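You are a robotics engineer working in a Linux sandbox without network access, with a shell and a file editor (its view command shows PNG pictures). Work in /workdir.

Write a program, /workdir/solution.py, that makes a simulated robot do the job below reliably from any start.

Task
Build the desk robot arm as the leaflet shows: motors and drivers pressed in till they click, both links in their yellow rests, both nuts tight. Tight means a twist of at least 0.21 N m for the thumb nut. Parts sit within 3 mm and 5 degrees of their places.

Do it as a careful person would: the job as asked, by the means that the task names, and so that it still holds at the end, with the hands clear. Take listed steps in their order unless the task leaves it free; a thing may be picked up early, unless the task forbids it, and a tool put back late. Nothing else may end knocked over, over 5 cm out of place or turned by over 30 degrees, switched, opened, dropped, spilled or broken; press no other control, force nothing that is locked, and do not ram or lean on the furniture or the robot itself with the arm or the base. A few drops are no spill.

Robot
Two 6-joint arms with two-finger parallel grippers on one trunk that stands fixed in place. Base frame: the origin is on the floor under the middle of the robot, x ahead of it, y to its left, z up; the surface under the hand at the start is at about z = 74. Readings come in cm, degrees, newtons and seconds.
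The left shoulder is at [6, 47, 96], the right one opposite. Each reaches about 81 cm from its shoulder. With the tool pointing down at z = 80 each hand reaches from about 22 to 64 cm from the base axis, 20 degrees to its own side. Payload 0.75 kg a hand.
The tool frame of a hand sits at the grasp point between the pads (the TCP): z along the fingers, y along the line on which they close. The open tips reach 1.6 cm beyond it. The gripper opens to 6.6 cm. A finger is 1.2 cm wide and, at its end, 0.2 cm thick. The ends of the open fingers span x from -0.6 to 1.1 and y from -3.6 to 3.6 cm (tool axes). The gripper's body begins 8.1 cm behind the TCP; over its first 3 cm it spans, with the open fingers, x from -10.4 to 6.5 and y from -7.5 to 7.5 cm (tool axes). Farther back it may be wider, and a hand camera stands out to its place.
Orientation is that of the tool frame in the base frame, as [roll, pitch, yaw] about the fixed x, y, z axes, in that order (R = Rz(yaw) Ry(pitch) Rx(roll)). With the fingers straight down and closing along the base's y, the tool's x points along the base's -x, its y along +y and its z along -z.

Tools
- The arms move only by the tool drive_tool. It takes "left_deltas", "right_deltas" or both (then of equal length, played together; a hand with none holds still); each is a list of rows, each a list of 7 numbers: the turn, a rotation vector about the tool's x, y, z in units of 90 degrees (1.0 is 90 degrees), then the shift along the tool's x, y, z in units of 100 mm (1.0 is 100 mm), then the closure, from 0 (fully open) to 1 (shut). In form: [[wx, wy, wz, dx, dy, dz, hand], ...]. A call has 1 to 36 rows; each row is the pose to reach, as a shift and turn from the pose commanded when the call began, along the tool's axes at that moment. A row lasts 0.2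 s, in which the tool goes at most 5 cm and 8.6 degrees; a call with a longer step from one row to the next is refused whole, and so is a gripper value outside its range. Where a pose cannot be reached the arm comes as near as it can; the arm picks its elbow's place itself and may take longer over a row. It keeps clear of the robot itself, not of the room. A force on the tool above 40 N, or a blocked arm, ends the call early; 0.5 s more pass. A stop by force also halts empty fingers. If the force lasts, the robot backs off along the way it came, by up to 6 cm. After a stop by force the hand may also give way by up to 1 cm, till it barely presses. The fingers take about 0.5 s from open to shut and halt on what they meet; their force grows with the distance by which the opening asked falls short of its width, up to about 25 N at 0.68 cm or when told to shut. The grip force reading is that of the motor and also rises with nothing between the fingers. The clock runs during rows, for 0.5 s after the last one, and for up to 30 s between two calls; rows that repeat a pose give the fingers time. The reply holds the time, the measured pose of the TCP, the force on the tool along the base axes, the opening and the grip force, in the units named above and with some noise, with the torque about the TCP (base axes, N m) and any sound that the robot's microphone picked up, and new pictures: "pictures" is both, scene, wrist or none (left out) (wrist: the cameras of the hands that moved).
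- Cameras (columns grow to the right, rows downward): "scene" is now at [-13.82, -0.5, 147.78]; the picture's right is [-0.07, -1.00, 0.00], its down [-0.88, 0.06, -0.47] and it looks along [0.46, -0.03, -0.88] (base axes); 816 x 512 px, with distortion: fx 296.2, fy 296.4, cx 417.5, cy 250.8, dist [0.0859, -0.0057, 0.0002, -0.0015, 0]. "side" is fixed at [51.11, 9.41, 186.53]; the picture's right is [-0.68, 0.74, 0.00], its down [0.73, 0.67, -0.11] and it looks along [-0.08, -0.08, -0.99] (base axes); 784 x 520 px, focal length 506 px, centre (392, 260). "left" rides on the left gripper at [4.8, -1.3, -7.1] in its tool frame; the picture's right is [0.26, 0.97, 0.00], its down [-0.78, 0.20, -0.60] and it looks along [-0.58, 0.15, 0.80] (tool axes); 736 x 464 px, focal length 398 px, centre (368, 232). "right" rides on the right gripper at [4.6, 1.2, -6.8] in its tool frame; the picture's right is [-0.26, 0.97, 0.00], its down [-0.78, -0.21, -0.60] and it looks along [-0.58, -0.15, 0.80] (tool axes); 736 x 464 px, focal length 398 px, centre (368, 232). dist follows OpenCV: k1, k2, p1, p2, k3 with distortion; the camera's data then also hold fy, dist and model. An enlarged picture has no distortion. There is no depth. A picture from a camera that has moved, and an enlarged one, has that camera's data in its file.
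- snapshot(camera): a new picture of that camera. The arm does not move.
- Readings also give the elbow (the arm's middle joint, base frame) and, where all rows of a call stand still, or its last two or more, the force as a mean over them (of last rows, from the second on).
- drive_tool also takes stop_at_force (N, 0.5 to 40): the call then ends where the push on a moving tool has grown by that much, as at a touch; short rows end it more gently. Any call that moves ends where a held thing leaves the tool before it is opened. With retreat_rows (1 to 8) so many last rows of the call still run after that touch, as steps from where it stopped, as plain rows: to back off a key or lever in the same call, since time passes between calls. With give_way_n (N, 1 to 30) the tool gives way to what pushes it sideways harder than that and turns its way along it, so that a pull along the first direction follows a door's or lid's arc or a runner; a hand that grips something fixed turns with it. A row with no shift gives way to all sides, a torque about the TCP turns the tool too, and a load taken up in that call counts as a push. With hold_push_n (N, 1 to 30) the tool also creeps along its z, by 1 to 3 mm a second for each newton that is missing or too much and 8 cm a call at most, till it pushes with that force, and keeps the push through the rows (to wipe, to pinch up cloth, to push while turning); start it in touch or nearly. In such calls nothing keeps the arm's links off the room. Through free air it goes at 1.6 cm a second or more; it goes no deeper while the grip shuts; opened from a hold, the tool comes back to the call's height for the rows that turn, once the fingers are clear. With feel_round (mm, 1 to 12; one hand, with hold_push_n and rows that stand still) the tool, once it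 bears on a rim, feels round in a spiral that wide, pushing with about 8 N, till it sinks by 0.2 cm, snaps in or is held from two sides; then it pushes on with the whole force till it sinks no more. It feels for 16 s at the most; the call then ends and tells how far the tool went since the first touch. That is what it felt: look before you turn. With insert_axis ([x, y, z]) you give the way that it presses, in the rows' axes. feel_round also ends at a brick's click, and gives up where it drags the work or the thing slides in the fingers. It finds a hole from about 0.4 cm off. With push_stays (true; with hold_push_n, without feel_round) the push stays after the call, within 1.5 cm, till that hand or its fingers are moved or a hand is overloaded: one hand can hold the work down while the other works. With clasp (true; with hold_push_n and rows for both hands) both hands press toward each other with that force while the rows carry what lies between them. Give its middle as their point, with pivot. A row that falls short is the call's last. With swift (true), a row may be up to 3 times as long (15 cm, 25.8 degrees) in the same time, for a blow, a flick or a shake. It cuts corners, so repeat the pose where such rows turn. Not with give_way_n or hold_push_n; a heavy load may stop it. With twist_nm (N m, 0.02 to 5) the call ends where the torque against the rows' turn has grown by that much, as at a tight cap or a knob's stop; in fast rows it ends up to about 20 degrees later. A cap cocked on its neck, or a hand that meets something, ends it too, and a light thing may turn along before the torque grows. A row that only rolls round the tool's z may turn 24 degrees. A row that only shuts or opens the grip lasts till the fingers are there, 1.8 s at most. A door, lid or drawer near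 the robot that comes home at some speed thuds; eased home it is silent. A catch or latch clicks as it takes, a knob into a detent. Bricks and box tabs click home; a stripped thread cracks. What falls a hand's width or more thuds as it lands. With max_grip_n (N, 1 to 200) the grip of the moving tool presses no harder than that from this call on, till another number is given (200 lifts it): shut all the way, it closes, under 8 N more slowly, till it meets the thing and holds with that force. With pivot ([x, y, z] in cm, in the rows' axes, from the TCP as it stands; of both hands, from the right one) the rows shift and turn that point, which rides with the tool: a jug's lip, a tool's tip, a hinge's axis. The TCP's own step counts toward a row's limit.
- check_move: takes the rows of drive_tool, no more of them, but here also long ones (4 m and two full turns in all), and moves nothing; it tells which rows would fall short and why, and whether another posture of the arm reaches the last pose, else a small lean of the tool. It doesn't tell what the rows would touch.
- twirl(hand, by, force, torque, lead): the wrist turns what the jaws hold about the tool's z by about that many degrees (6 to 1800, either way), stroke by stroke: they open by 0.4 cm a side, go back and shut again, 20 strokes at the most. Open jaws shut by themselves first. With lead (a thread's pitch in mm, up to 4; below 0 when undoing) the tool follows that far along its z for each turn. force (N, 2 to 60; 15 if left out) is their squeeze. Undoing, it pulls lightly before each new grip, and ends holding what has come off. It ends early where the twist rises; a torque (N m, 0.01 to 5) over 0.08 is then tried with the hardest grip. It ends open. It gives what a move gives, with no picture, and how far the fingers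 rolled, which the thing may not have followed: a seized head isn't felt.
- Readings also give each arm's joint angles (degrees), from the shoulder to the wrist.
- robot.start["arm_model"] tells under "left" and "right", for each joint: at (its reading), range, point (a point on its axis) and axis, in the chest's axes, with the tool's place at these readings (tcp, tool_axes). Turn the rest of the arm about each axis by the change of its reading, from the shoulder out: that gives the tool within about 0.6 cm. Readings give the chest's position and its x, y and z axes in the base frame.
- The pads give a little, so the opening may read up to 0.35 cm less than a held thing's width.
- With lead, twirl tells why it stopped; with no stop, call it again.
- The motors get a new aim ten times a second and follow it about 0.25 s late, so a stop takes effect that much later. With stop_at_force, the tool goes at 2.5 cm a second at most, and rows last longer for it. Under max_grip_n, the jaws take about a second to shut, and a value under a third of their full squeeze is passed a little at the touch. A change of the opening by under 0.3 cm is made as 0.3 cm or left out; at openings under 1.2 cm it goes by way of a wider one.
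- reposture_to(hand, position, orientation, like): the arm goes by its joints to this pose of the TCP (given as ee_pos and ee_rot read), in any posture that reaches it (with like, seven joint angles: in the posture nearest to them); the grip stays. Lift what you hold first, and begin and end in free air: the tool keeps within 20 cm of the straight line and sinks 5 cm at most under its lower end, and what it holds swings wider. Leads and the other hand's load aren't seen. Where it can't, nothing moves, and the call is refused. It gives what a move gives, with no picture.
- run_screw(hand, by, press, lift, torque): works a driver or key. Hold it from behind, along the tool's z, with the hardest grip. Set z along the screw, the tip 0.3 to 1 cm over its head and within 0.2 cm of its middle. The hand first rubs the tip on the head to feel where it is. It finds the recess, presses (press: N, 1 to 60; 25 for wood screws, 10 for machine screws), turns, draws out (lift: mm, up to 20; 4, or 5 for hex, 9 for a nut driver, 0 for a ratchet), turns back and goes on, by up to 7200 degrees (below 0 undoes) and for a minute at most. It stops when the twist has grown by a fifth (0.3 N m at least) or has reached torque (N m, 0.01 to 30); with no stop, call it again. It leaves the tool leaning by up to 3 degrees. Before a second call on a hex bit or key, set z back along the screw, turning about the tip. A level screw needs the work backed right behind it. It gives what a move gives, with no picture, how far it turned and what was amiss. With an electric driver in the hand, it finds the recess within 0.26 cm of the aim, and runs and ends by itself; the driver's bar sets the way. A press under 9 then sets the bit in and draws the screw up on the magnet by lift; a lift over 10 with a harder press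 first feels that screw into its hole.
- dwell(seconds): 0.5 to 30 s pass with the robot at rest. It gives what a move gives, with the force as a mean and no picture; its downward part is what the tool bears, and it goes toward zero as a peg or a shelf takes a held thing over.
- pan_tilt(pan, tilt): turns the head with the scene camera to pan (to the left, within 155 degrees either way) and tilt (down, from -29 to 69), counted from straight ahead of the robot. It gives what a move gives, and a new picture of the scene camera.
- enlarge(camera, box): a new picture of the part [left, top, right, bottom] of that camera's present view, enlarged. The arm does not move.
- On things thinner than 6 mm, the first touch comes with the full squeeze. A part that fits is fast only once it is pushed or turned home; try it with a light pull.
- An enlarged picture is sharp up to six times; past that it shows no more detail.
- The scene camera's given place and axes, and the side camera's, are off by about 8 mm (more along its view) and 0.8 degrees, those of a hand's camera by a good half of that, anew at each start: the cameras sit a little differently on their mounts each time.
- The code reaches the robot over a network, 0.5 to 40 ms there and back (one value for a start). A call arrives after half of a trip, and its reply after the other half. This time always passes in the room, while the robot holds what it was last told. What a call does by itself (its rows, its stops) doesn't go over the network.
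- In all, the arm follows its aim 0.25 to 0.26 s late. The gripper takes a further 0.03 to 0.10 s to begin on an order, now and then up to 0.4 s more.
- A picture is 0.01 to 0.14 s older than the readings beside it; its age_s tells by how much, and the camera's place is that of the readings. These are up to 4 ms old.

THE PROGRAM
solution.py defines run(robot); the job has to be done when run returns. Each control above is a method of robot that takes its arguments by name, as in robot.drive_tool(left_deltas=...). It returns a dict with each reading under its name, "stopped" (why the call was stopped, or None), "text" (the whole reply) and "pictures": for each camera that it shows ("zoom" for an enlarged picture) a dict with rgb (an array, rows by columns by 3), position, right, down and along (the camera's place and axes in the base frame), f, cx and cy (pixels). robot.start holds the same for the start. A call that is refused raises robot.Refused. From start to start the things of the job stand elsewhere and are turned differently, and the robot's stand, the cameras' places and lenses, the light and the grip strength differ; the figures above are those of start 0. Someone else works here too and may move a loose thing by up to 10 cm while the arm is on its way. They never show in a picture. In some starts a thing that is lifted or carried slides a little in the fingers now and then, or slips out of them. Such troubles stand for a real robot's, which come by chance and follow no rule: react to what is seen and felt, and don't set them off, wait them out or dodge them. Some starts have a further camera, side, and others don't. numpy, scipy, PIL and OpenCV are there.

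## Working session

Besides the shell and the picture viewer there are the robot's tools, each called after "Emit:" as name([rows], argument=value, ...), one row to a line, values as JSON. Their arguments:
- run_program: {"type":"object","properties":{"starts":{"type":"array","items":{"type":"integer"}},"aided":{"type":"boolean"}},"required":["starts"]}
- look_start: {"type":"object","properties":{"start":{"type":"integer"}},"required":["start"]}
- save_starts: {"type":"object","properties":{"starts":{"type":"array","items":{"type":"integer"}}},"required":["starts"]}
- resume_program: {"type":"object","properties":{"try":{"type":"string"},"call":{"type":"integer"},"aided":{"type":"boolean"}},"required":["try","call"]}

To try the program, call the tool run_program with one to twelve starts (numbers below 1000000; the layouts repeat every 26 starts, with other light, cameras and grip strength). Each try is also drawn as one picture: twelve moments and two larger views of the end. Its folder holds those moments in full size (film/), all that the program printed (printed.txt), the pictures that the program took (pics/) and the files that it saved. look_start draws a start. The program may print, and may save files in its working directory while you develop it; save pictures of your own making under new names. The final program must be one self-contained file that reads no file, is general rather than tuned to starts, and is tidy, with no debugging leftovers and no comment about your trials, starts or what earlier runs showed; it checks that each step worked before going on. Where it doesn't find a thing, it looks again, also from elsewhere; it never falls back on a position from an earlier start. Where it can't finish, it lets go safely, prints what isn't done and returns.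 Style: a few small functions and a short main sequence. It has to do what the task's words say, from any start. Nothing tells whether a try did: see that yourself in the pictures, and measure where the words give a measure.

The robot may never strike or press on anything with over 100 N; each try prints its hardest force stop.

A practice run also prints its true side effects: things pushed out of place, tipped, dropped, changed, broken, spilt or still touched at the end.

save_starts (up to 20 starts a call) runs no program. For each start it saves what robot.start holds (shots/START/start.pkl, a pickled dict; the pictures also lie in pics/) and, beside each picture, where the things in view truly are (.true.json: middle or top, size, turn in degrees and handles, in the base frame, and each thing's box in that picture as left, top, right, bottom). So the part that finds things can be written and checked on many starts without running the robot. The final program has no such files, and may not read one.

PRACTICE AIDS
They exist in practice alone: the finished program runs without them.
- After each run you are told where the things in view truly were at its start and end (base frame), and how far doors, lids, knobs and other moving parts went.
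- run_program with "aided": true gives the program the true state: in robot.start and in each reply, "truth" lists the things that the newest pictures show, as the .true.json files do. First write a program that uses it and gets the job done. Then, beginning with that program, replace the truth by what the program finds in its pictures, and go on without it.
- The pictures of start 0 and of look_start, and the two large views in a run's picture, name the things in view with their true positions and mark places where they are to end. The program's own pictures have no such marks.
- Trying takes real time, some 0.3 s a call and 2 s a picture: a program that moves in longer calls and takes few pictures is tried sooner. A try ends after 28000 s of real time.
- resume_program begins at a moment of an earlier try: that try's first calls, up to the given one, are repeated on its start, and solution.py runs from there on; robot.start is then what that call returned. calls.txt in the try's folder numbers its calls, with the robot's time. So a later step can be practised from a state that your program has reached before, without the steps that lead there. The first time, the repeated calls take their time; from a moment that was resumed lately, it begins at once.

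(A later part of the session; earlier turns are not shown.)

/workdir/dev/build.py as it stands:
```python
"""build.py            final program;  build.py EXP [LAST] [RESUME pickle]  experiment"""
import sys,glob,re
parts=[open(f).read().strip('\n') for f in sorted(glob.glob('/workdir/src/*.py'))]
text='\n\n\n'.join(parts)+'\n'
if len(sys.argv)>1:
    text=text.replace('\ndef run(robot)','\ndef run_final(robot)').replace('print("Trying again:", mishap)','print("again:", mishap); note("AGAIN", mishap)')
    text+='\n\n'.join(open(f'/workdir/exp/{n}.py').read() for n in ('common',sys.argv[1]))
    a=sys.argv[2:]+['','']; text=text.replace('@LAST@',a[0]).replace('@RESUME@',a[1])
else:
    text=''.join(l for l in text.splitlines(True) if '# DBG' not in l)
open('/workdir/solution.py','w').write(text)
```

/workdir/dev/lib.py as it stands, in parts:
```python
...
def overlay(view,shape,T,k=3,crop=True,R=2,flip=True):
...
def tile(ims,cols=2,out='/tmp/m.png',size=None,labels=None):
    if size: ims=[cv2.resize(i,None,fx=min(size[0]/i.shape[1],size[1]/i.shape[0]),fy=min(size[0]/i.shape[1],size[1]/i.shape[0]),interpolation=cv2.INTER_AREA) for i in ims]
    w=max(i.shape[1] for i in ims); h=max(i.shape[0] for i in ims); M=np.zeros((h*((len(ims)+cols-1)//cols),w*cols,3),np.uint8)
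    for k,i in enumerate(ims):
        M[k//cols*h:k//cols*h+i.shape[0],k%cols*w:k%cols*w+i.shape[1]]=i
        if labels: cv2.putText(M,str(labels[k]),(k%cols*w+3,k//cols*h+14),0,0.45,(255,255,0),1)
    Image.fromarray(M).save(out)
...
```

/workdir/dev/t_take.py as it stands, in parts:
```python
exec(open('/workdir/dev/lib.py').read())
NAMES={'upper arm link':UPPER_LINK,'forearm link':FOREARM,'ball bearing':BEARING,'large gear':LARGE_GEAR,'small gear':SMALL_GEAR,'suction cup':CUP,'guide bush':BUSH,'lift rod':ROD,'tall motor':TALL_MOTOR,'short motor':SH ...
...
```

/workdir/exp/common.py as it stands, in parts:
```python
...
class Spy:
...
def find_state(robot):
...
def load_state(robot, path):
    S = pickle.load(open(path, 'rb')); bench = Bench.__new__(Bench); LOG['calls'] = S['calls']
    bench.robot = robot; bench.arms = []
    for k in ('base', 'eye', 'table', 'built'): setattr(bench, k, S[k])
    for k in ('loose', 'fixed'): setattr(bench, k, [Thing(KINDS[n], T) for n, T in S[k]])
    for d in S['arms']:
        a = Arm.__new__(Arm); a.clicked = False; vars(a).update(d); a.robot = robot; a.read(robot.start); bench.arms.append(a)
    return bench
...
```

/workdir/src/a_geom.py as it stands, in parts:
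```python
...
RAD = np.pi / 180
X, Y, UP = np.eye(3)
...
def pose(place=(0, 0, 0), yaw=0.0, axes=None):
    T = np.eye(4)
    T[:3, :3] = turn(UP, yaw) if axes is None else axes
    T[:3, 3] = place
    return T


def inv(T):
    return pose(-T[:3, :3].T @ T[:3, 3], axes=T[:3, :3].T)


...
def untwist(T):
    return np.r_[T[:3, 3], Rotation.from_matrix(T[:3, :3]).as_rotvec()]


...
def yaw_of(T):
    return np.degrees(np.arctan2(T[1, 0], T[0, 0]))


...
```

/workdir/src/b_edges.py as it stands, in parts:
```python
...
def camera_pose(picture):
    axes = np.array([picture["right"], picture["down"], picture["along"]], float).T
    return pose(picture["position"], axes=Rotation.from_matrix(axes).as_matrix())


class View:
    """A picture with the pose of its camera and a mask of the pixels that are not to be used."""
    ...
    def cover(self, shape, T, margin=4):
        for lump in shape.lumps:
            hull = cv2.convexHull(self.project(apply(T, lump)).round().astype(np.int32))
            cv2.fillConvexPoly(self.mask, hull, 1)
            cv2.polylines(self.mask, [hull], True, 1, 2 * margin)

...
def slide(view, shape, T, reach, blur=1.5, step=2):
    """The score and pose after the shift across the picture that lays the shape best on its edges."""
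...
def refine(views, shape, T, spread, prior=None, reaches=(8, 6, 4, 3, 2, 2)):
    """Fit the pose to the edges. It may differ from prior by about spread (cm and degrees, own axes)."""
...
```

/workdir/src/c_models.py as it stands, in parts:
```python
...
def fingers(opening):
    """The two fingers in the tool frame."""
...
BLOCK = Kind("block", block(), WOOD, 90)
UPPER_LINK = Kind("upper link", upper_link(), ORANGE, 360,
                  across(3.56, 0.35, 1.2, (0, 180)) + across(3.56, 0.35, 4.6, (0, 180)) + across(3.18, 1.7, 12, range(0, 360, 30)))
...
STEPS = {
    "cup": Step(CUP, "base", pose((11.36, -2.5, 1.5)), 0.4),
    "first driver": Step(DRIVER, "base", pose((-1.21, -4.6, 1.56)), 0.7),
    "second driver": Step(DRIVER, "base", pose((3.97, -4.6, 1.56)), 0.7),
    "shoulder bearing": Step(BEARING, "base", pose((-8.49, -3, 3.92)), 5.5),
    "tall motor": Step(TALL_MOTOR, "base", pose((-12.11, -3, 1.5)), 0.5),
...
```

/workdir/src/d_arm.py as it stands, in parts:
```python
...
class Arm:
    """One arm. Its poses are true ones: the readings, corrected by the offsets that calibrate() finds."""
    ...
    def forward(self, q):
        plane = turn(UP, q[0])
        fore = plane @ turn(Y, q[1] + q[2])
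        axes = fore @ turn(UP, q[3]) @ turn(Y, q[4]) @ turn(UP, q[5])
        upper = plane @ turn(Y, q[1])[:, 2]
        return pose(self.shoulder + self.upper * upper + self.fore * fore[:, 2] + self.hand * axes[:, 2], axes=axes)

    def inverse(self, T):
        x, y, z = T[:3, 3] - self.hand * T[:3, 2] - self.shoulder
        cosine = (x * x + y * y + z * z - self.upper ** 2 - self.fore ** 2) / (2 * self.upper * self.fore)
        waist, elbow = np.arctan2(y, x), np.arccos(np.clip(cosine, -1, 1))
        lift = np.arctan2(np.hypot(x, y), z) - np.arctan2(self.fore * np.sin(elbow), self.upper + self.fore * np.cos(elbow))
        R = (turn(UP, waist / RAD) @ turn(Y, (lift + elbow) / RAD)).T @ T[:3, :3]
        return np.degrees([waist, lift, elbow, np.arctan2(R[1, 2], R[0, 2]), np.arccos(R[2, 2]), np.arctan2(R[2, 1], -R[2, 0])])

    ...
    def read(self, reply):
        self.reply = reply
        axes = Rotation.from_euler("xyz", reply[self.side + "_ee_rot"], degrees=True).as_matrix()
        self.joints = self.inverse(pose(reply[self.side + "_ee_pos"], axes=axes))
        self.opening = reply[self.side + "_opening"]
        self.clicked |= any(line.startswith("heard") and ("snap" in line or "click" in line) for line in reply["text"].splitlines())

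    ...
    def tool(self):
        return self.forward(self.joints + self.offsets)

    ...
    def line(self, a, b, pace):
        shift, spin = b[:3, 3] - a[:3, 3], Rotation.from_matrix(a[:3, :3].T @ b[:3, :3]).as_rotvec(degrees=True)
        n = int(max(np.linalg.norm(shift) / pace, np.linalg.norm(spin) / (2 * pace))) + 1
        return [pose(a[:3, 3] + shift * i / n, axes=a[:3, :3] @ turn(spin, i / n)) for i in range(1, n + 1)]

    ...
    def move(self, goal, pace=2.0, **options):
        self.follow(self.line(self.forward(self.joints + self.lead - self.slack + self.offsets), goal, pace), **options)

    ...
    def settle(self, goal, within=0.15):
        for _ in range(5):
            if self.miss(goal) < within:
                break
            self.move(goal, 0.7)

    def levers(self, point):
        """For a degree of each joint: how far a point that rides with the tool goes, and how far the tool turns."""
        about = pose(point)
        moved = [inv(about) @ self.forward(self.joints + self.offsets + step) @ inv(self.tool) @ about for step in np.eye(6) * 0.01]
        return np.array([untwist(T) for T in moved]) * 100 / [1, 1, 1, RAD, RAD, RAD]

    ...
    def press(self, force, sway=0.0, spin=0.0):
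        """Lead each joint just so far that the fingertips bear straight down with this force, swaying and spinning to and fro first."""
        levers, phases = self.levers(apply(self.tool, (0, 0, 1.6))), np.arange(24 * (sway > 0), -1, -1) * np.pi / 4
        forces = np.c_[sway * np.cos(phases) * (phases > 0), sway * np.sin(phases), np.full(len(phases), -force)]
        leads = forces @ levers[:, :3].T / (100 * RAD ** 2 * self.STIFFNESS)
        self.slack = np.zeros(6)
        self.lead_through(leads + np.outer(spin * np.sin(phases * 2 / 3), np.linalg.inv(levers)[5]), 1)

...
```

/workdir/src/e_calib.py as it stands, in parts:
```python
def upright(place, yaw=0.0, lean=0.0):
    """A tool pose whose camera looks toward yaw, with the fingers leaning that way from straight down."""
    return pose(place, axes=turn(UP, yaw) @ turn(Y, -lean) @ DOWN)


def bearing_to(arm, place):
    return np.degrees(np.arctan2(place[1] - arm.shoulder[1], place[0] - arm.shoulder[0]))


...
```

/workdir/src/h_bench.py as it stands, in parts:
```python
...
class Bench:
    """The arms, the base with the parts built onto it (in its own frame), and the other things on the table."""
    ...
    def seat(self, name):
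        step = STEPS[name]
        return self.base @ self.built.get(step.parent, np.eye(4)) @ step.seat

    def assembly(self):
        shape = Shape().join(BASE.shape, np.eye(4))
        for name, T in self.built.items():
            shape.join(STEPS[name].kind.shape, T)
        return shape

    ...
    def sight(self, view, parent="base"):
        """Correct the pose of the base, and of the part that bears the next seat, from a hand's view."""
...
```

```bash
cd /workdir; cat > dev/t_back.py <<'E'
exec(open('/workdir/dev/lib.py').read())
run,st,side=sys.argv[1:4]; lo,hi=int(sys.argv[4]),int(sys.argv[5])
S=pickle.load(open(f'runs/{run}/state_{st}.pkl','rb')); D=pickle.load(open(f'runs/{run}/drives.pkl','rb'))
d=S['arms'][side=='right']; a=Arm.__new__(Arm); vars(a).update(d)
b=Bench.__new__(Bench); b.built=S['built']; b.base=S['base']; shape=b.assembly()
name=st.replace('_',' '); seat=inv(b.base)@b.seat(name); kind=STEPS[name].kind
D=[x for x in D if x[1]==side]; last=0; first=None
for f in sorted(glob.glob(f'runs/{run}/pics/*_{side}.json'),key=lambda f:int(os.path.basename(f).split('_')[0])):
    n=int(os.path.basename(f).split('_')[0])
    if not lo<=n<=hi: continue
    p=json.load(open(f)); p['rgb']=np.array(Image.open(f[:-5]+'.png').convert('RGB'))
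    a.joints=a.inverse(camera_pose(p)@inv(a.given_mount))
    if np.linalg.norm((a.tool[:3,3]-(b.base@seat)[:3,3])[:2])>4: continue
    k=last+np.argmin([abs(x[8]-a.joints).sum() for x in D[last:last+60]]) if last else np.argmin([abs(x[8]-a.joints).sum() for x in D]); last=k
    v=View(p,a.tool@a.mount); v.cover(fingers(kind.grips[0].width),a.tool)
    v.cover(kind.shape,pose(a.tool[:3,3]-UP*(kind.grips[0].frame[2,3]+1.62),yaw_of(b.base@seat)),12)
    fit=refine([v],shape,slide(v,shape,b.base,24)[1],(2,2,2,3,3,3),reaches=(6,5,3,2,2,2))
    true=a.inverse(b.base@inv(fit.pose)@a.tool)-a.offsets-a.joints
    dq=np.zeros(6)
    for j in range(6):
        for x in D[k::-1]:
            if abs(x[8][j]-x[4][j])>0.1: dq[j]=x[8][j]-x[4][j]; break
    print(n,D[k][0],'%.2f'%fit.share,'seat',(fit.pose@seat)[:3,3]-(b.base@seat)[:3,3],'true-read',true,'lead',D[k][7]-a.joints,'dq',dq.round(1),'F',D[k][9])
E
python3 dev/t_back.py 023_start10 short_motor right 880 1400
```

```text
901 843 0.64 seat [-0.1  -0.13 -0.07] true-read [-0.05  1.19 -2.43  0.09  1.58  0.5 ] lead [ 0.24 -1.6   1.75 -0.39 -1.48 -0.77] dq [ 0.2  0.7  0.5  0.1 -0.6 -0.7] F [11.2, 15.0, -2.3]
916 858 0.64 seat [-0.11 -0.09 -0.1 ] true-read [ 0.03  0.92 -1.99 -0.19  1.47  0.54] lead [0. 0. 0. 0. 0. 0.] dq [ 0.1 -0.1  0.2 -0.1 -0.3 -0.1] F [10.7, 12.8, 3.0]
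920 859 0.67 seat [-0.11 -0.1  -0.1 ] true-read [-0.02  0.99 -2.11 -0.05  1.44  0.55] lead [-0.16  2.33 -2.46 -0.1   0.61  0.25] dq [-0.3  0.7 -4.1  0.5  4.6  0.1] F [-10.3, -12.3, -1.2]
938 880 0.61 seat [-0.07 -0.16 -0.02] true-read [-0.09  0.91 -1.78  0.32  1.15  0.19] lead [0. 0. 0. 0. 0. 0.] dq [ 0.2  0.1  0.9 -0.4  0.4  0.1] F [9.1, 12.6, 2.8]
942 881 0.71 seat [-0.11 -0.09 -0.15] true-read [ 0.1   1.14 -2.54 -0.34  1.84  0.69] lead [ 0.13  2.49 -2.77  0.15  0.69 -0.04] dq [ 0.2  0.1 -3.4 -0.3  3.8  0.1] F [-10.3, -12.6, -1.0]
961 902 0.62 seat [-0.07 -0.13 -0.05] true-read [-0.09  0.86 -1.76  0.27  1.18  0.24] lead [0. 0. 0. 0. 0. 0.] dq [ 0.2  0.5 -0.5  0.2  0.3 -0.2] F [6.5, 8.6, 2.0]
965 902 0.69 seat [-0.11 -0.07 -0.14] true-read [ 0.07  1.16 -2.56 -0.29  1.92  0.62] lead [ 0.12  0.3   0.64 -0.07 -1.07  0.01] dq [ 0.2  0.5 -0.5  0.2  0.3 -0.2] F [6.5, 8.6, 2.0]
983 907 0.66 seat [-0.03 -0.27  0.09] true-read [-0.21  0.75 -1.23  0.85  0.42 -0.18] lead [ 0.1   0.19  0.07 -0.03  0.17 -0.18] dq [ 0.2  0.5  1.2 -0.2 -1.4 -0.2] F [7.0, 7.7, 0.7]
987 928 0.65 seat [-0.12 -0.08 -0.1 ] true-read [-0.06  1.06 -2.25  0.    1.57  0.52] lead [-0.2  -1.24  0.67 -0.3  -0.58 -0.24] dq [ 0.2 -0.3  0.4  0.1 -0.4  0.1] F [10.9, 15.0, -1.2]
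1005 947 0.63 seat [-0.08 -0.14 -0.02] true-read [-0.1   0.86 -1.7   0.29  1.13  0.23] lead [-0.05  4.37  0.62 -0.43  0.23  0.1 ] dq [ 0.2  0.2  0.2  0.2 -0.1 -0.3] F [4.6, 7.3, 23.2]
1012 953 0.64 seat [-0.08 -0.19 -0.03] true-read [-0.09  0.89 -1.77  0.34  1.13  0.04] lead [0. 0. 0. 0. 0. 0.] dq [ 0.2 -0.2  0.3  0.2  0.2 -0.1] F [-1.6, -2.8, -1.6]
1050 987 0.71 seat [-0.1  -0.1  -0.11] true-read [-0.03  0.95 -2.06 -0.02  1.42  0.5 ] lead [-0.04  1.34 -0.19 -0.01  0.16 -0.01] dq [ -0.3  -0.8  13.5   0.8 -13.1  -1.9] F [2.3, 2.4, 1.9]
1065 1005 0.63 seat [-0.03 -0.25  0.06] true-read [-0.19  0.77 -1.31  0.8   0.6  -0.13] lead [ 0.    2.69  0.59 -0.28  0.12  0.  ] dq [ 0.4  0.5 -0.4  0.2 -0.6  0.1] F [10.3, 17.0, 15.6]
1072 1007 0.61 seat [-0.1  -0.17 -0.02] true-read [-0.08  1.08 -2.15  0.22  1.48  0.16] lead [ 0.02  5.6   0.17 -0.66  1.06 -0.05] dq [ 0.4  0.5  0.2  0.2 -0.2  0.1] F [5.8, 8.2, 31.0]
1076 1013 0.65 seat [-0.13 -0.09 -0.14] true-read [ 0.06  1.12 -2.48 -0.31  1.83  0.61] lead [-0.13 -1.25 -1.54 -0.21  0.49  0.2 ] dq [-0.2 -0.4 -2.1 -0.2  4.5  0.1] F [-1.5, -0.9, -5.4]
1088 1035 0.58 seat [-0.08 -0.16  0.  ] true-read [ 0.04  0.49 -0.95 -0.05  0.46  0.42] lead [-0.06 -0.12  0.32  0.31  0.   -0.2 ] dq [-3.9  0.2 -0.3  0.2  0.1  0.2] F [9.0, 11.0, 2.1]
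1096 1035 0.58 seat [-0.1  -0.13 -0.02] true-read [ 0.01  0.37 -0.76 -0.06  0.33  0.38] lead [0. 0. 0. 0. 0. 0.] dq [-3.9  0.2 -0.3  0.2  0.1  0.2] F [9.0, 11.0, 2.1]
1100 1036 0.66 seat [-0.12 -0.06 -0.12] true-read [-0.    0.59 -1.43 -0.25  1.1   0.83] lead [ 0.11 -1.17 -0.92 -0.17  0.09  0.37] dq [ 0.2 -0.5 -1.6 -0.8  1.9  0.8] F [-0.8, -0.4, -5.5]
1111 1050 0.62 seat [-0.08 -0.11 -0.07] true-read [ 0.07  0.68 -1.52 -0.34  1.19  0.86] lead [ 0.    2.67  0.6  -0.7   0.17  0.  ] dq [ 0.1  0.3 -0.6  0.1 -0.1  0.2] F [2.2, 2.4, 13.8]
1118 1053 0.57 seat [-0.1  -0.13 -0.04] true-read [ 0.09  0.29 -0.68 -0.27  0.25  0.52] lead [-0.03  6.73  0.65 -1.95  1.27 -0.12] dq [ 0.1  0.3  0.2  0.1 -0.5  0.2] F [-2.7, -1.2, 29.4]
1122 1058 0.58 seat [-0.1  -0.07 -0.08] true-read [ 0.02  0.55 -1.29 -0.27  0.98  0.73] lead [-0.04 -1.14 -1.07 -0.16  0.37  0.19] dq [ 0.1 -1.  -1.1 -0.4  3.1  0.1] F [-1.5, -1.3, -5.3]
1140 1080 0.56 seat [-0.1  -0.05 -0.1 ] true-read [ 0.1   0.55 -1.42 -0.66  1.15  1.29] lead [-0.32 -2.45  0.92  0.47 -0.52 -0.  ] dq [-0.2 -1.2  0.3 -0.1  0.3  0.2] F [9.2, 10.3, -3.2]
1144 1080 0.53 seat [-0.06 -0.04 -0.03] true-read [ 0.07  0.32 -0.77 -0.38  0.57  0.79] lead [-0.21 -1.18  0.16  0.45 -0.44  0.13] dq [-0.2 -1.2  0.3 -0.1  0.3  0.2] F [9.2, 10.3, -3.2]
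1157 1091 0.45 seat [-0.01 -0.08 -0.11] true-read [ 0.09 -0.1  -0.05 -0.14 -0.08 -0.04] lead [ 0.03  1.53 -0.51 -0.43 -0.14 -0.09] dq [-0.2  0.3  0.1  0.1 -0.2 -0.2] F [1.4, 0.7, 9.6]
```

```bash
cd /workdir; cat > /tmp/t.py <<'E'
exec(open('/workdir/dev/lib.py').read())
run,st,side='023_start10','short_motor','right'
S=pickle.load(open(f'runs/{run}/state_{st}.pkl','rb'))
d=S['arms'][side=='right']; a=Arm.__new__(Arm); vars(a).update(d)
b=Bench.__new__(Bench); b.built=S['built']; b.base=S['base']; shape=b.assembly(); B0=b.base
name=st.replace('_',' '); seat=inv(b.base)@b.seat(name); kind=STEPS[name].kind; s0=b.seat(name)
def note(*a): print('   ',*a)
ims=[]
for n in (901,916,920,938,942):
    f=f'runs/{run}/pics/{n}_{side}.json'
    p=json.load(open(f)); p['rgb']=np.array(Image.open(f[:-5]+'.png').convert('RGB'))
    a.joints=a.inverse(camera_pose(p)@inv(a.given_mount))
    v=View(p,a.tool@a.mount); v.cover(fingers(kind.grips[0].width),a.tool)
    v.cover(kind.shape,pose(a.tool[:3,3]-UP*(kind.grips[0].frame[2,3]+1.62),yaw_of(b.base@seat)),12)
    b.sight(v,'upper link')
    print(n,a.joints,b.seat(name)[:3,3]-s0[:3,3],untwist(inv(B0)@b.base)*[1,1,1,57,57,57])
    ims.append(overlay(v,b.assembly(),b.base,1,False))
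tile(ims[:4])
E
python3 /tmp/t.py
```

```text
      base 0.6466809421841542 467 [ 0.11 -0.07 -0.08]
      part upper link 0.7115384615384616 52 [ 0.01  0.    0.01 -0.05 -0.03 -0.06]
901 [ 52.26  65.89  30.58   8.88  82.43 -66.71] [-0.1  -0.14 -0.05] [ 0.11 -0.07 -0.08  0.3   0.21  0.35]
      base 0.6281512605042017 476 [-0.05 -0.02 -0.02]
      part upper link 0.54 47 [-0.01 -0.02  0.02 -0.17  0.07 -0.04]
916 [ 52.64  64.07  36.54   8.29  77.23 -67.5 ] [-0.13 -0.12 -0.07] [ 0.07 -0.09 -0.1   0.18  0.37  0.27]
      base 0.6974248927038627 466 [ 0.03 -0.01 -0.01]
      part upper link 0.6666666666666666 54 [-0.   -0.01  0.01 -0.11 -0.   -0.04]
920 [ 52.37  64.02  33.77   8.83  81.19 -67.42] [-0.14 -0.15 -0.07] [ 0.09 -0.09 -0.11  0.17  0.44  0.25]
      base 0.600418410041841 478 [0.2  0.11 0.17]
      part upper link 0.38 45 [-0.01  0.01  0.   -0.09  0.04 -0.03]
938 [ 52.43  64.32  35.79   7.98  78.35 -66.69] [-0.05 -0.29  0.08] [ 0.3   0.01  0.05  0.34 -0.1   0.1 ]
      base 0.6336842105263157 475 [ 0.01 -0.03  0.  ]
      part upper link 0.5178571428571429 56 [ 0.   -0.   -0.   -0.04 -0.07 -0.07]
942 [ 52.52  63.81  33.81   7.62  81.73 -66.69] [-0.09 -0.3   0.09] [ 0.31 -0.02  0.06  0.3  -0.18  0.14]
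```

View /tmp/m.png

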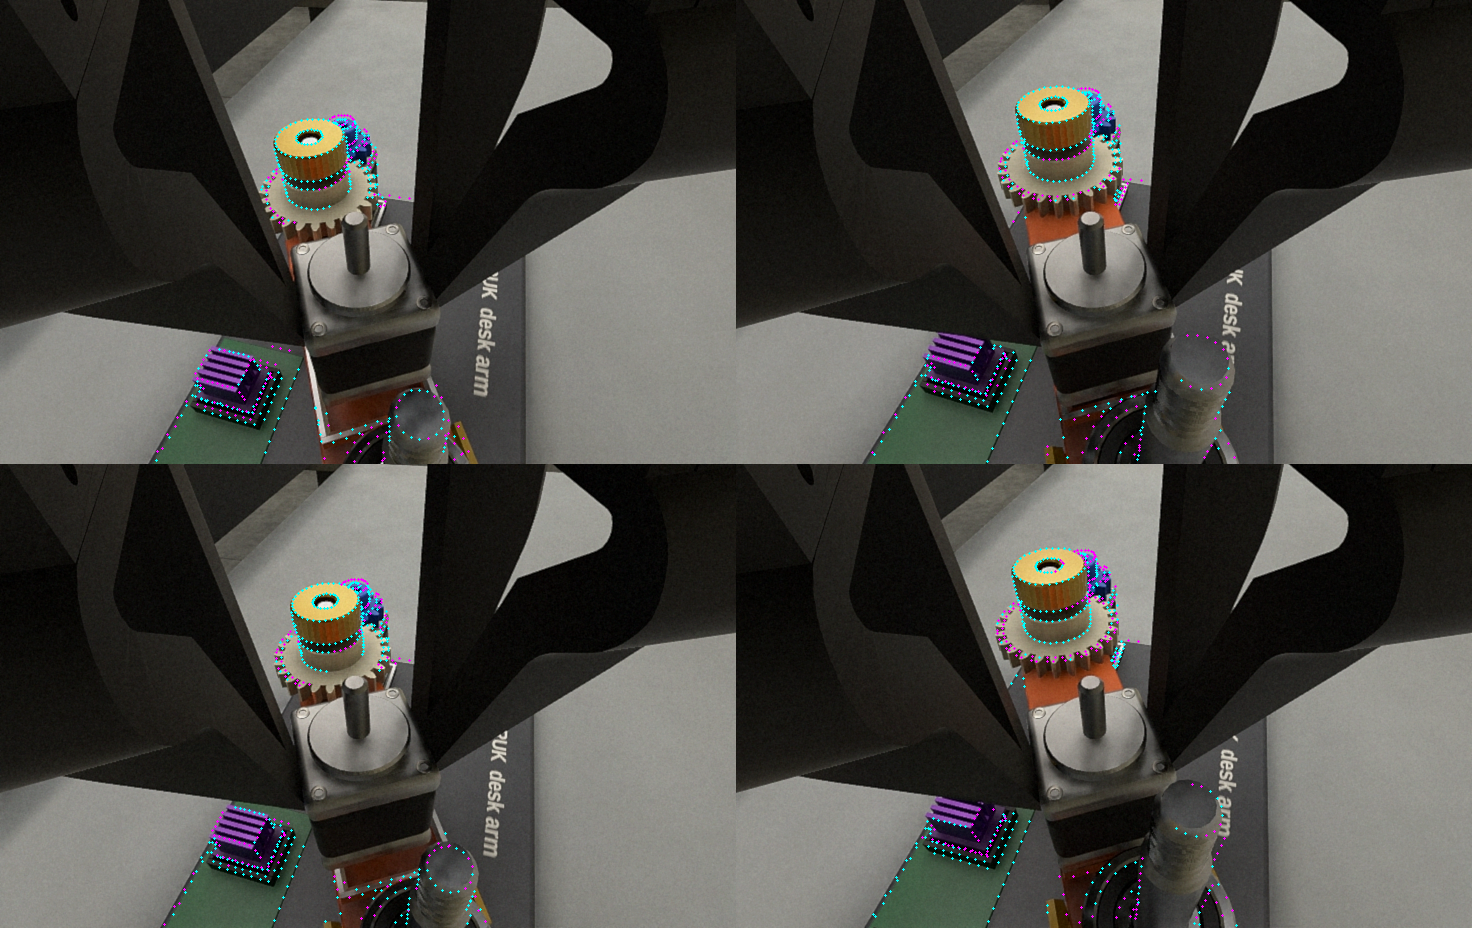

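```bash
cd /workdir; cat > /tmp/t.py <<'E'
exec(open('/workdir/dev/lib.py').read())
run,st,side='023_start10','short_motor','right'
S=pickle.load(open(f'runs/{run}/state_{st}.pkl','rb')); D=pickle.load(open(f'runs/{run}/drives.pkl','rb'))
d=S['arms'][side=='right']; a=Arm.__new__(Arm); vars(a).update(d); print(a.offsets,a.limits)
for x in D:
    if x[1]==side and (838<=x[0]<=868 or 900<=x[0]<=915):
        a.joints=x[8]; L=a.levers(a.tool[:3,3]); tau=-L[:,:3]@np.array(x[9])/100/RAD
        print(x[0],x[2],int(x[3]),'q',x[8][[1,2,4]],'dq',(x[8]-x[4]),'dcmd',(x[7]-x[4]-x[5])[[1,2,4]],'lead',(x[7]-x[8])[[1,2,4]],'tau',tau[[0,1,2,4]],'->',(tau/a.STIFFNESS/RAD)[[1,2]])
E
python3 /tmp/t.py
```

```text
[ 0.96  0.09 -0.17 -2.13 -1.31 -2.09] [[-175.    175.  ]
 [ -92.77   81.23]
 [  -9.23  166.77]
 [-175.    175.  ]
 [-105.    126.  ]
 [-175.    175.  ]]
838 18 0 q [37.76 78.52 63.25] dq [ 52.07  18.   -27.68  -1.52  11.24  -4.04] dcmd [ 19.72 -28.31  11.49] lead [ 0.62 -0.98  0.44] tau [-0.1  -1.18 -3.06 -1.7 ] -> [-0.39 -0.42]
839 8 0 q [68.07 14.17 96.79] dq [ 11.99  30.31 -64.35  -0.13  33.53   2.17] dcmd [ 28.6  -61.34  31.9 ] lead [-0.6   2.67 -1.44] tau [-0.63 -2.39 -3.16 -2.87] -> [-0.78 -0.43]
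840 6 0 q [66.62 29.14 83.15] dq [  0.19  -1.44  14.98   0.1  -13.64  -2.09] dcmd [ -1.89  16.26 -14.31] lead [ 0.65  0.94 -0.47] tau [0.25 0.96 1.1  0.7 ] -> [0.31 0.15]
843 1 0 q [66.62 31.06 81.79] dq [ 0.05  0.73  0.48  0.01 -0.64 -0.73] dcmd [-2.99  2.84 -2.  ] lead [-2.34  1.28 -0.84] tau [0.44 0.85 3.76 3.72] -> [0.28 0.51]
844 1 0 q [65.2  33.06 79.99] dq [ 0.11 -1.42  2.   -0.39 -1.8  -0.12] dcmd [-1.05  1.34 -1.23] lead [-0.73 -0.32  0.37] tau [0.86 0.58 3.58 3.57] -> [0.19 0.49]
845 2 1 q [65.09 33.45 79.28] dq [ 0.03 -0.11  0.39 -0.06 -0.7   0.09] dcmd [ 2.4  -0.35 -0.11] lead [ 1.41 -0.39  0.39] tau [0.11 0.22 0.65 0.58] -> [0.07 0.09]
846 1 1 q [65.08 33.93 79.58] dq [ 0.01 -0.    0.48  0.    0.29 -0.05] dcmd [-0.05  0.39  0.55] lead [ 1.36 -0.48  0.06] tau [0.33 1.28 1.95 1.4 ] -> [0.42 0.27]
847 1 1 q [65.08 34.19 79.14] dq [ 0.02 -0.    0.25 -0.07 -0.44 -0.  ] dcmd [-0.17  0.48 -1.  ] lead [ 1.2  -0.25 -0.37] tau [0.28 1.31 2.09 1.53] -> [0.43 0.29]
848 1 1 q [65.1  34.18 79.01] dq [ 0.01  0.02 -0.01 -0.27 -0.12  0.06] dcmd [-1.23  0.25 -0.39] lead [-0.06  0.01 -0.47] tau [ 0.64 -0.73  0.21  0.63] -> [-0.24  0.03]
849 1 1 q [65.05 34.3  78.7 ] dq [-0.01 -0.05  0.12  0.34 -0.31 -0.09] dcmd [-1.1  -0.01 -0.26] lead [-1.1  -0.12 -0.15] tau [ 0.49 -1.91  0.41  1.47] -> [-0.62  0.06]
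850 1 1 q [64.89 34.21 78.67] dq [ 0.   -0.16 -0.09 -0.12 -0.04  0.06] dcmd [-0.06  0.12 -0.06] lead [-1.    0.09 -0.22] tau [1.02 0.36 2.99 3.01] -> [0.12 0.41]
851 2 1 q [64.69 34.93 77.92] dq [ 0.01 -0.2   0.72  0.03 -0.75  0.02] dcmd [ 2.54 -0.09 -0.05] lead [ 1.63 -0.72  0.48] tau [-0.16 -0.86 -1.17 -0.78] -> [-0.28 -0.16]
852 1 1 q [64.82 35.01 78.07] dq [ 0.09  0.12  0.08 -0.06  0.16 -0.02] dcmd [-0.17  0.72 -0.08] lead [ 1.35 -0.08 -0.43] tau [0.02 0.01 0.76 0.79] -> [0.  0.1]
853 1 1 q [64.65 35.46 77.79] dq [ 0.   -0.17  0.46  0.01 -0.29 -0.04] dcmd [ 0.4   0.08 -0.21] lead [ 1.66 -0.46 -0.36] tau [ 0.14  2.59  1.04 -0.29] -> [0.85 0.14]
854 1 1 q [64.68 35.41 77.81] dq [ 0.01  0.03 -0.05 -0.    0.02  0.01] dcmd [-0.03  0.46 -0.69] lead [ 1.61  0.05 -0.91] tau [ 0.9   4.11  1.92 -0.17] -> [1.35 0.26]
855 1 1 q [64.7  35.38 77.83] dq [-0.01  0.02 -0.04 -0.    0.02 -0.01] dcmd [ 0.22 -0.05 -0.09] lead [ 1.81  0.04 -1.02] tau [-0.28  5.01  2.44 -0.11] -> [1.64 0.33]
858 3 1 q [63.97 36.75 77.17] dq [-0.01 -0.1   0.21  0.02 -0.05  0.03] dcmd [-2.44  1.13  0.42] lead [ 0.1  -0.21  0.05] tau [0.94 3.74 5.15 3.36] -> [1.23 0.7 ]
859 2 0 q [64.64 32.68 81.73] dq [-0.28  0.68 -4.07  0.52  4.56  0.12] dcmd [ 2.28 -5.23  4.57] lead [ 1.71 -1.37  0.07] tau [-0.9  -2.39 -4.15 -3.21] -> [-0.78 -0.57]
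862 1 0 q [65.6  31.31 81.95] dq [ 0.24  1.57 -2.45 -1.06  0.75  0.88] dcmd [ 0.69 -0.96  0.03] lead [0.83 0.06 0.01] tau [-0.29 -2.73 -4.47 -3.43] -> [-0.9  -0.61]
863 1 0 q [65.61 31.35 81.69] dq [-0.05  0.01  0.04  0.02 -0.25 -0.16] dcmd [-2.29  1.53 -1.19] lead [-1.2   1.14 -0.73] tau [0.53 0.17 2.08 2.22] -> [0.05 0.28]
864 2 1 q [65.66 32.07 81.34] dq [-0.07  0.05  0.72  0.08 -0.35 -0.08] dcmd [ 2.34 -0.35  0.63] lead [ 1.19 -0.72  0.78] tau [0.34 0.24 0.14 0.02] -> [0.08 0.02]
865 2 1 q [65.65 32.34 80.72] dq [ 0.01 -0.01  0.27  0.07 -0.62 -0.05] dcmd [-2.41  0.72 -1.09] lead [-1.21 -0.27  0.31] tau [ 0.42 -0.44  1.11  1.47] -> [-0.14  0.15]
866 1 1 q [65.65 32.43 80.82] dq [-0.02 -0.    0.09  0.08  0.1  -0.04] dcmd [0.06 0.27 0.55] lead [-1.15 -0.09  0.25] tau [0.58 0.   2.67 2.93] -> [0.   0.36]
867 2 1 q [65.61 33.11 80.39] dq [-0.01 -0.03  0.68 -0.   -0.43  0.01] dcmd [ 2.36  0.09 -0.55] lead [ 1.24 -0.68  0.08] tau [-0.18  1.64  1.77  1.01] -> [0.54 0.24]
868 2 1 q [65.59 33.43 80.37] dq [ 0.02 -0.02  0.33 -0.   -0.03 -0.42] dcmd [-2.54  0.68 -0.3 ] lead [-1.28 -0.33 -0.47] tau [0.58 0.46 2.82 2.8 ] -> [0.15 0.38]
902 2 1 q [65.55 33.65 80.4 ] dq [-0.04  0.47 -0.48 -0.04  0.31  0.06] dcmd [ 0.73  1.15 -0.57] lead [-0.47  0.48 -0.31] tau [0.27 2.46 3.26 2.16] -> [0.81 0.44]
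903 2 0 q [65.35 32.58 81.64] dq [-0.08 -0.2  -1.07  0.07  1.24 -0.02] dcmd [-1.17 -2.76  2.01] lead [-1.44 -1.21  0.46] tau [ 0.21 -2.87 -1.72 -0.27] -> [-0.94 -0.23]
906 1 0 q [65.32 31.33 81.73] dq [ 0.18  0.54 -2.16 -0.37  0.57  0.23] dcmd [-0.16 -0.49 -0.83] lead [-1.23  0.41 -0.72] tau [ 0.09 -2.37 -1.38 -0.19] -> [-0.77 -0.19]
907 1 0 q [65.23 32.5  80.35] dq [ 0.07 -0.09  1.17 -0.23 -1.38 -0.23] dcmd [ 1.44  1.87 -1.11] lead [0.44 0.35 0.06] tau [0.81 1.56 2.69 2.08] -> [0.51 0.37]
908 1 1 q [65.36 32.19 81.34] dq [ 0.01  0.13 -0.31  0.03  0.99  0.44] dcmd [ 0.81 -0.35  0.66] lead [ 1.12  0.31 -0.52] tau [-0.72 -2.79 -4.28 -3.15] -> [-0.91 -0.58]
909 1 1 q [65.56 32.03 80.67] dq [-0.01  0.21 -0.15  0.27 -0.67 -0.38] dcmd [ 0.33 -0.31 -0.95] lead [ 1.22  0.15 -0.08] tau [ 0.24 -2.23 -3.9  -3.04] -> [-0.73 -0.53]
910 1 1 q [65.58 32.1  80.36] dq [ 0.    0.02  0.06 -0.54 -0.31  0.29] dcmd [ 0.35 -0.15  0.56] lead [ 1.43 -0.06  0.67] tau [-0.58 -0.72 -1.99 -1.79] -> [-0.23 -0.27]
911 1 1 q [66.05 31.87 80.74] dq [ 0.02  0.48 -0.23  0.39  0.38 -0.28] dcmd [ 0.06  0.06 -0.12] lead [1.02 0.23 0.18] tau [-0.56 -2.84 -4.24 -3.09] -> [-0.93 -0.58]
912 1 1 q [66.03 31.86 80.64] dq [-0.01 -0.02 -0.01  0.05 -0.1  -0.02] dcmd [-1.06 -0.23  0.16] lead [0.06 0.01 0.46] tau [ 0.14 -0.75 -0.01  0.41] -> [-0.25 -0.  ]
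913 1 1 q [66.07 31.77 80.89] dq [-0.    0.03 -0.09 -0.02  0.25  0.21] dcmd [ 1.11 -0.01  0.01] lead [1.13 0.09 0.22] tau [-0.44 -3.06 -4.15 -2.87] -> [-1.   -0.57]
914 1 1 q [65.95 31.97 80.71] dq [ 0.01 -0.12  0.21 -0.04 -0.18  0.01] dcmd [ 0.04 -0.09  0.1 ] lead [ 1.29 -0.21  0.48] tau [-0.41 -2.28 -3.83 -2.94] -> [-0.75 -0.52]
915 1 1 q [65.97 31.92 80.75] dq [-0.01  0.02 -0.05 -0.    0.04 -0.  ] dcmd [-0.11  0.21 -0.17] lead [1.17 0.05 0.27] tau [-0.53 -2.48 -3.78 -2.78] -> [-0.81 -0.52]
```

```bash
cd /workdir; cat > exp/loops.py <<'E'
def run(robot):
    robot = Spy(robot)
    bench = load_state(robot, find_state(robot)); arm = bench.arms[0]
    goal = upright((36, 3, 93), bearing_to(arm, (36, 3)))
    arm.move(goal); arm.settle(goal); arm.press(0)
    R = []; cmd = arm.joints + arm.lead
    def go(step, tag):
        nonlocal cmd
        s = untwist(inv(arm.forward(cmd)) @ arm.forward(cmd + step)); cmd = cmd + step
        r = robot.drive_tool(left_deltas=[[*map(float, s[3:] / (90 * RAD)), *map(float, s[:3] / 10), arm.closure]], pictures="none")
        arm.read(r); R.append((tag, cmd.copy(), arm.joints, r['left_wrist_force'], r['left_moment'], r['t']))
    E = np.eye(6)
    for _ in range(10): go(0 * E[0], 'zero')
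    for j, d in ((1, 0.25), (2, 0.12), (4, 0.08), (3, 0.08)):
        for sign, n in ((1, 11), (-1, 22), (1, 11)):
            for _ in range(n): go(sign * d * E[j], 'j%d' % j)
    for _ in range(10): go(0 * E[0], 'zero')
    go(-1.0 * E[1], 'centre')
    for k in range(16): go((-1) ** k * 0.8 * E[1], 'jump')
    for k in range(16): go((-1) ** k * 0.1 * E[1], 'small')
    pickle.dump((R, {k: v for k, v in vars(arm).items() if k not in ('robot', 'reply')}), open('loops.pkl', 'wb'))
E
python3 dev/build.py loops
```

```text
(no output)
```

Emit:
resume_program(try="022_start10", call=620)

```text
start 10: the program ran to its end; ended at 926 s after 231 calls; force stops 0; side effects: none; picture: runs/024_start10/film.png
truly, at the start (base frame, cm): arm base middle [43.5, -2.0, 78.7], turned -90.0 degrees; upper arm link middle [44.5, 27.5, 78.0], turned 7.0 degrees; forearm link middle [43.6, -25.1, 75.0], turned -149.0 degrees; ball bearing middle [55.3, -5.2, 74.4], turned -37.0 degrees; large gear middle [29.3, 38.3, 74.9], turned -104.0 degrees; small gear middle [23.3, -8.3, 74.8], turned -94.0 degrees; ball bearing middle [56.7, -12.3, 74.4], turned 104.0 degrees; large gear middle [30.6, -37.3, 74.9], turned 116.0 degrees; small gear middle [59.7, -39.3, 74.8], turned 130.0 degrees; suction cup middle [30.7, 29.1, 75.2], turned -78.0 degrees; guide bush middle [30.8, -5.4, 75.2], turned 51.0 degrees; lift rod middle [41.1, -40.6, 80.2], turned -124.0 degrees; tall motor middle [57.6, 22.0, 77.1], turned -104.0 degrees; short motor middle [41.2, -52.0, 76.4], turned -131.0 degrees; thumb nut middle [46.1, 37.0, 74.8], turned -13.0 degrees; motor driver middle [27.8, 2.8, 75.2], turned -120.0 degrees
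truly, at the end (base frame, cm): arm base middle [38.1, 0.0, 78.7], turned -89.0 degrees; upper arm link middle [38.1, 3.3, 82.9], turned -59.0 degrees; forearm link middle [43.6, -25.1, 75.0], turned -149.0 degrees; ball bearing middle [55.3, -5.2, 74.4], turned -37.0 degrees; large gear middle [35.0, 8.5, 81.2], turned -117.0 degrees; small gear middle [34.9, 12.1, 81.2], turned 9.0 degrees; large gear middle [30.6, -37.3, 74.9], turned 116.0 degrees; small gear middle [59.7, -39.3, 74.8], turned 130.0 degrees; suction cup middle [35.9, -11.4, 76.6], turned -35.0 degrees; guide bush middle [32.7, -20.8, 75.2], turned 44.0 degrees; lift rod middle [41.1, -40.6, 80.2], turned -124.0 degrees; tall motor middle [34.9, 12.1, 78.6], turned -89.0 degrees; short motor middle [41.2, -52.0, 76.4], turned -131.0 degrees; thumb nut middle [46.1, 37.0, 74.8], turned -13.0 degrees; motor driver middle [33.5, 1.1, 76.8], turned -89.0 degrees; thumb nut middle [58.9, -54.5, 74.8], turned 165.0 degrees
resume (np.float64(0.0), -63, '/workdir/runs/023_start10/state_shoulder_nut.pkl')
```

```bash
cd /workdir; python3 -c "import matplotlib; print(matplotlib.__version__)"; cat > /tmp/t.py <<'E'
exec(open('/workdir/dev/lib.py').read())
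R,d=pickle.load(open('runs/024_start10/loops.pkl','rb')); a=Arm.__new__(Arm); vars(a).update(d)
C=np.array([r[1] for r in R]); Q=np.array([r[2] for r in R]); TAU=[]
o=a.offsets.copy(); a.offsets=0*o
for r in R:
    a.joints=r[2]; L=a.levers(a.tool[:3,3]); TAU.append(-(L[:,:3]@np.array(r[3])/100/RAD+L[:,3:]@np.array(r[4])))
TAU=np.array(TAU); print(Q[0])
I=np.full((1000,1400,3),255,np.uint8)
for j,(sq,st) in enumerate(((1,1),(3.2,5),(1.6,2.5),(1,.5),(1,.8))):
    y0=100+200*j; x=(np.arange(len(R))*6+10)
    cv2.line(I,(0,y0),(1400,y0),(200,200,200),1)
    for v,c in (((C[:,j]-C[0,j])/sq,(0,0,0)),((Q[:,j]-Q[0,j])/sq,(0,0,255)),(TAU[:,j]/st,(255,0,0))):
        cv2.polylines(I,[np.c_[x,y0-95*v].astype(np.int32)],False,c,1,cv2.LINE_AA)
    cv2.putText(I,f'j{j} full {sq} deg {st} Nm',(5,y0-80),0,0.5,(0,0,0))
Image.fromarray(I).save('/tmp/m.png')
E
python3 /tmp/t.py
```

```text
[-55.93  50.01  44.77   0.92  86.61   0.51]Traceback (most recent call last):
  File "<string>", line 1, in <module>
    import matplotlib; print(matplotlib.__version__)
    ^^^^^^^^^^^^^^^^^
ModuleNotFoundError: No module named 'matplotlib'
```

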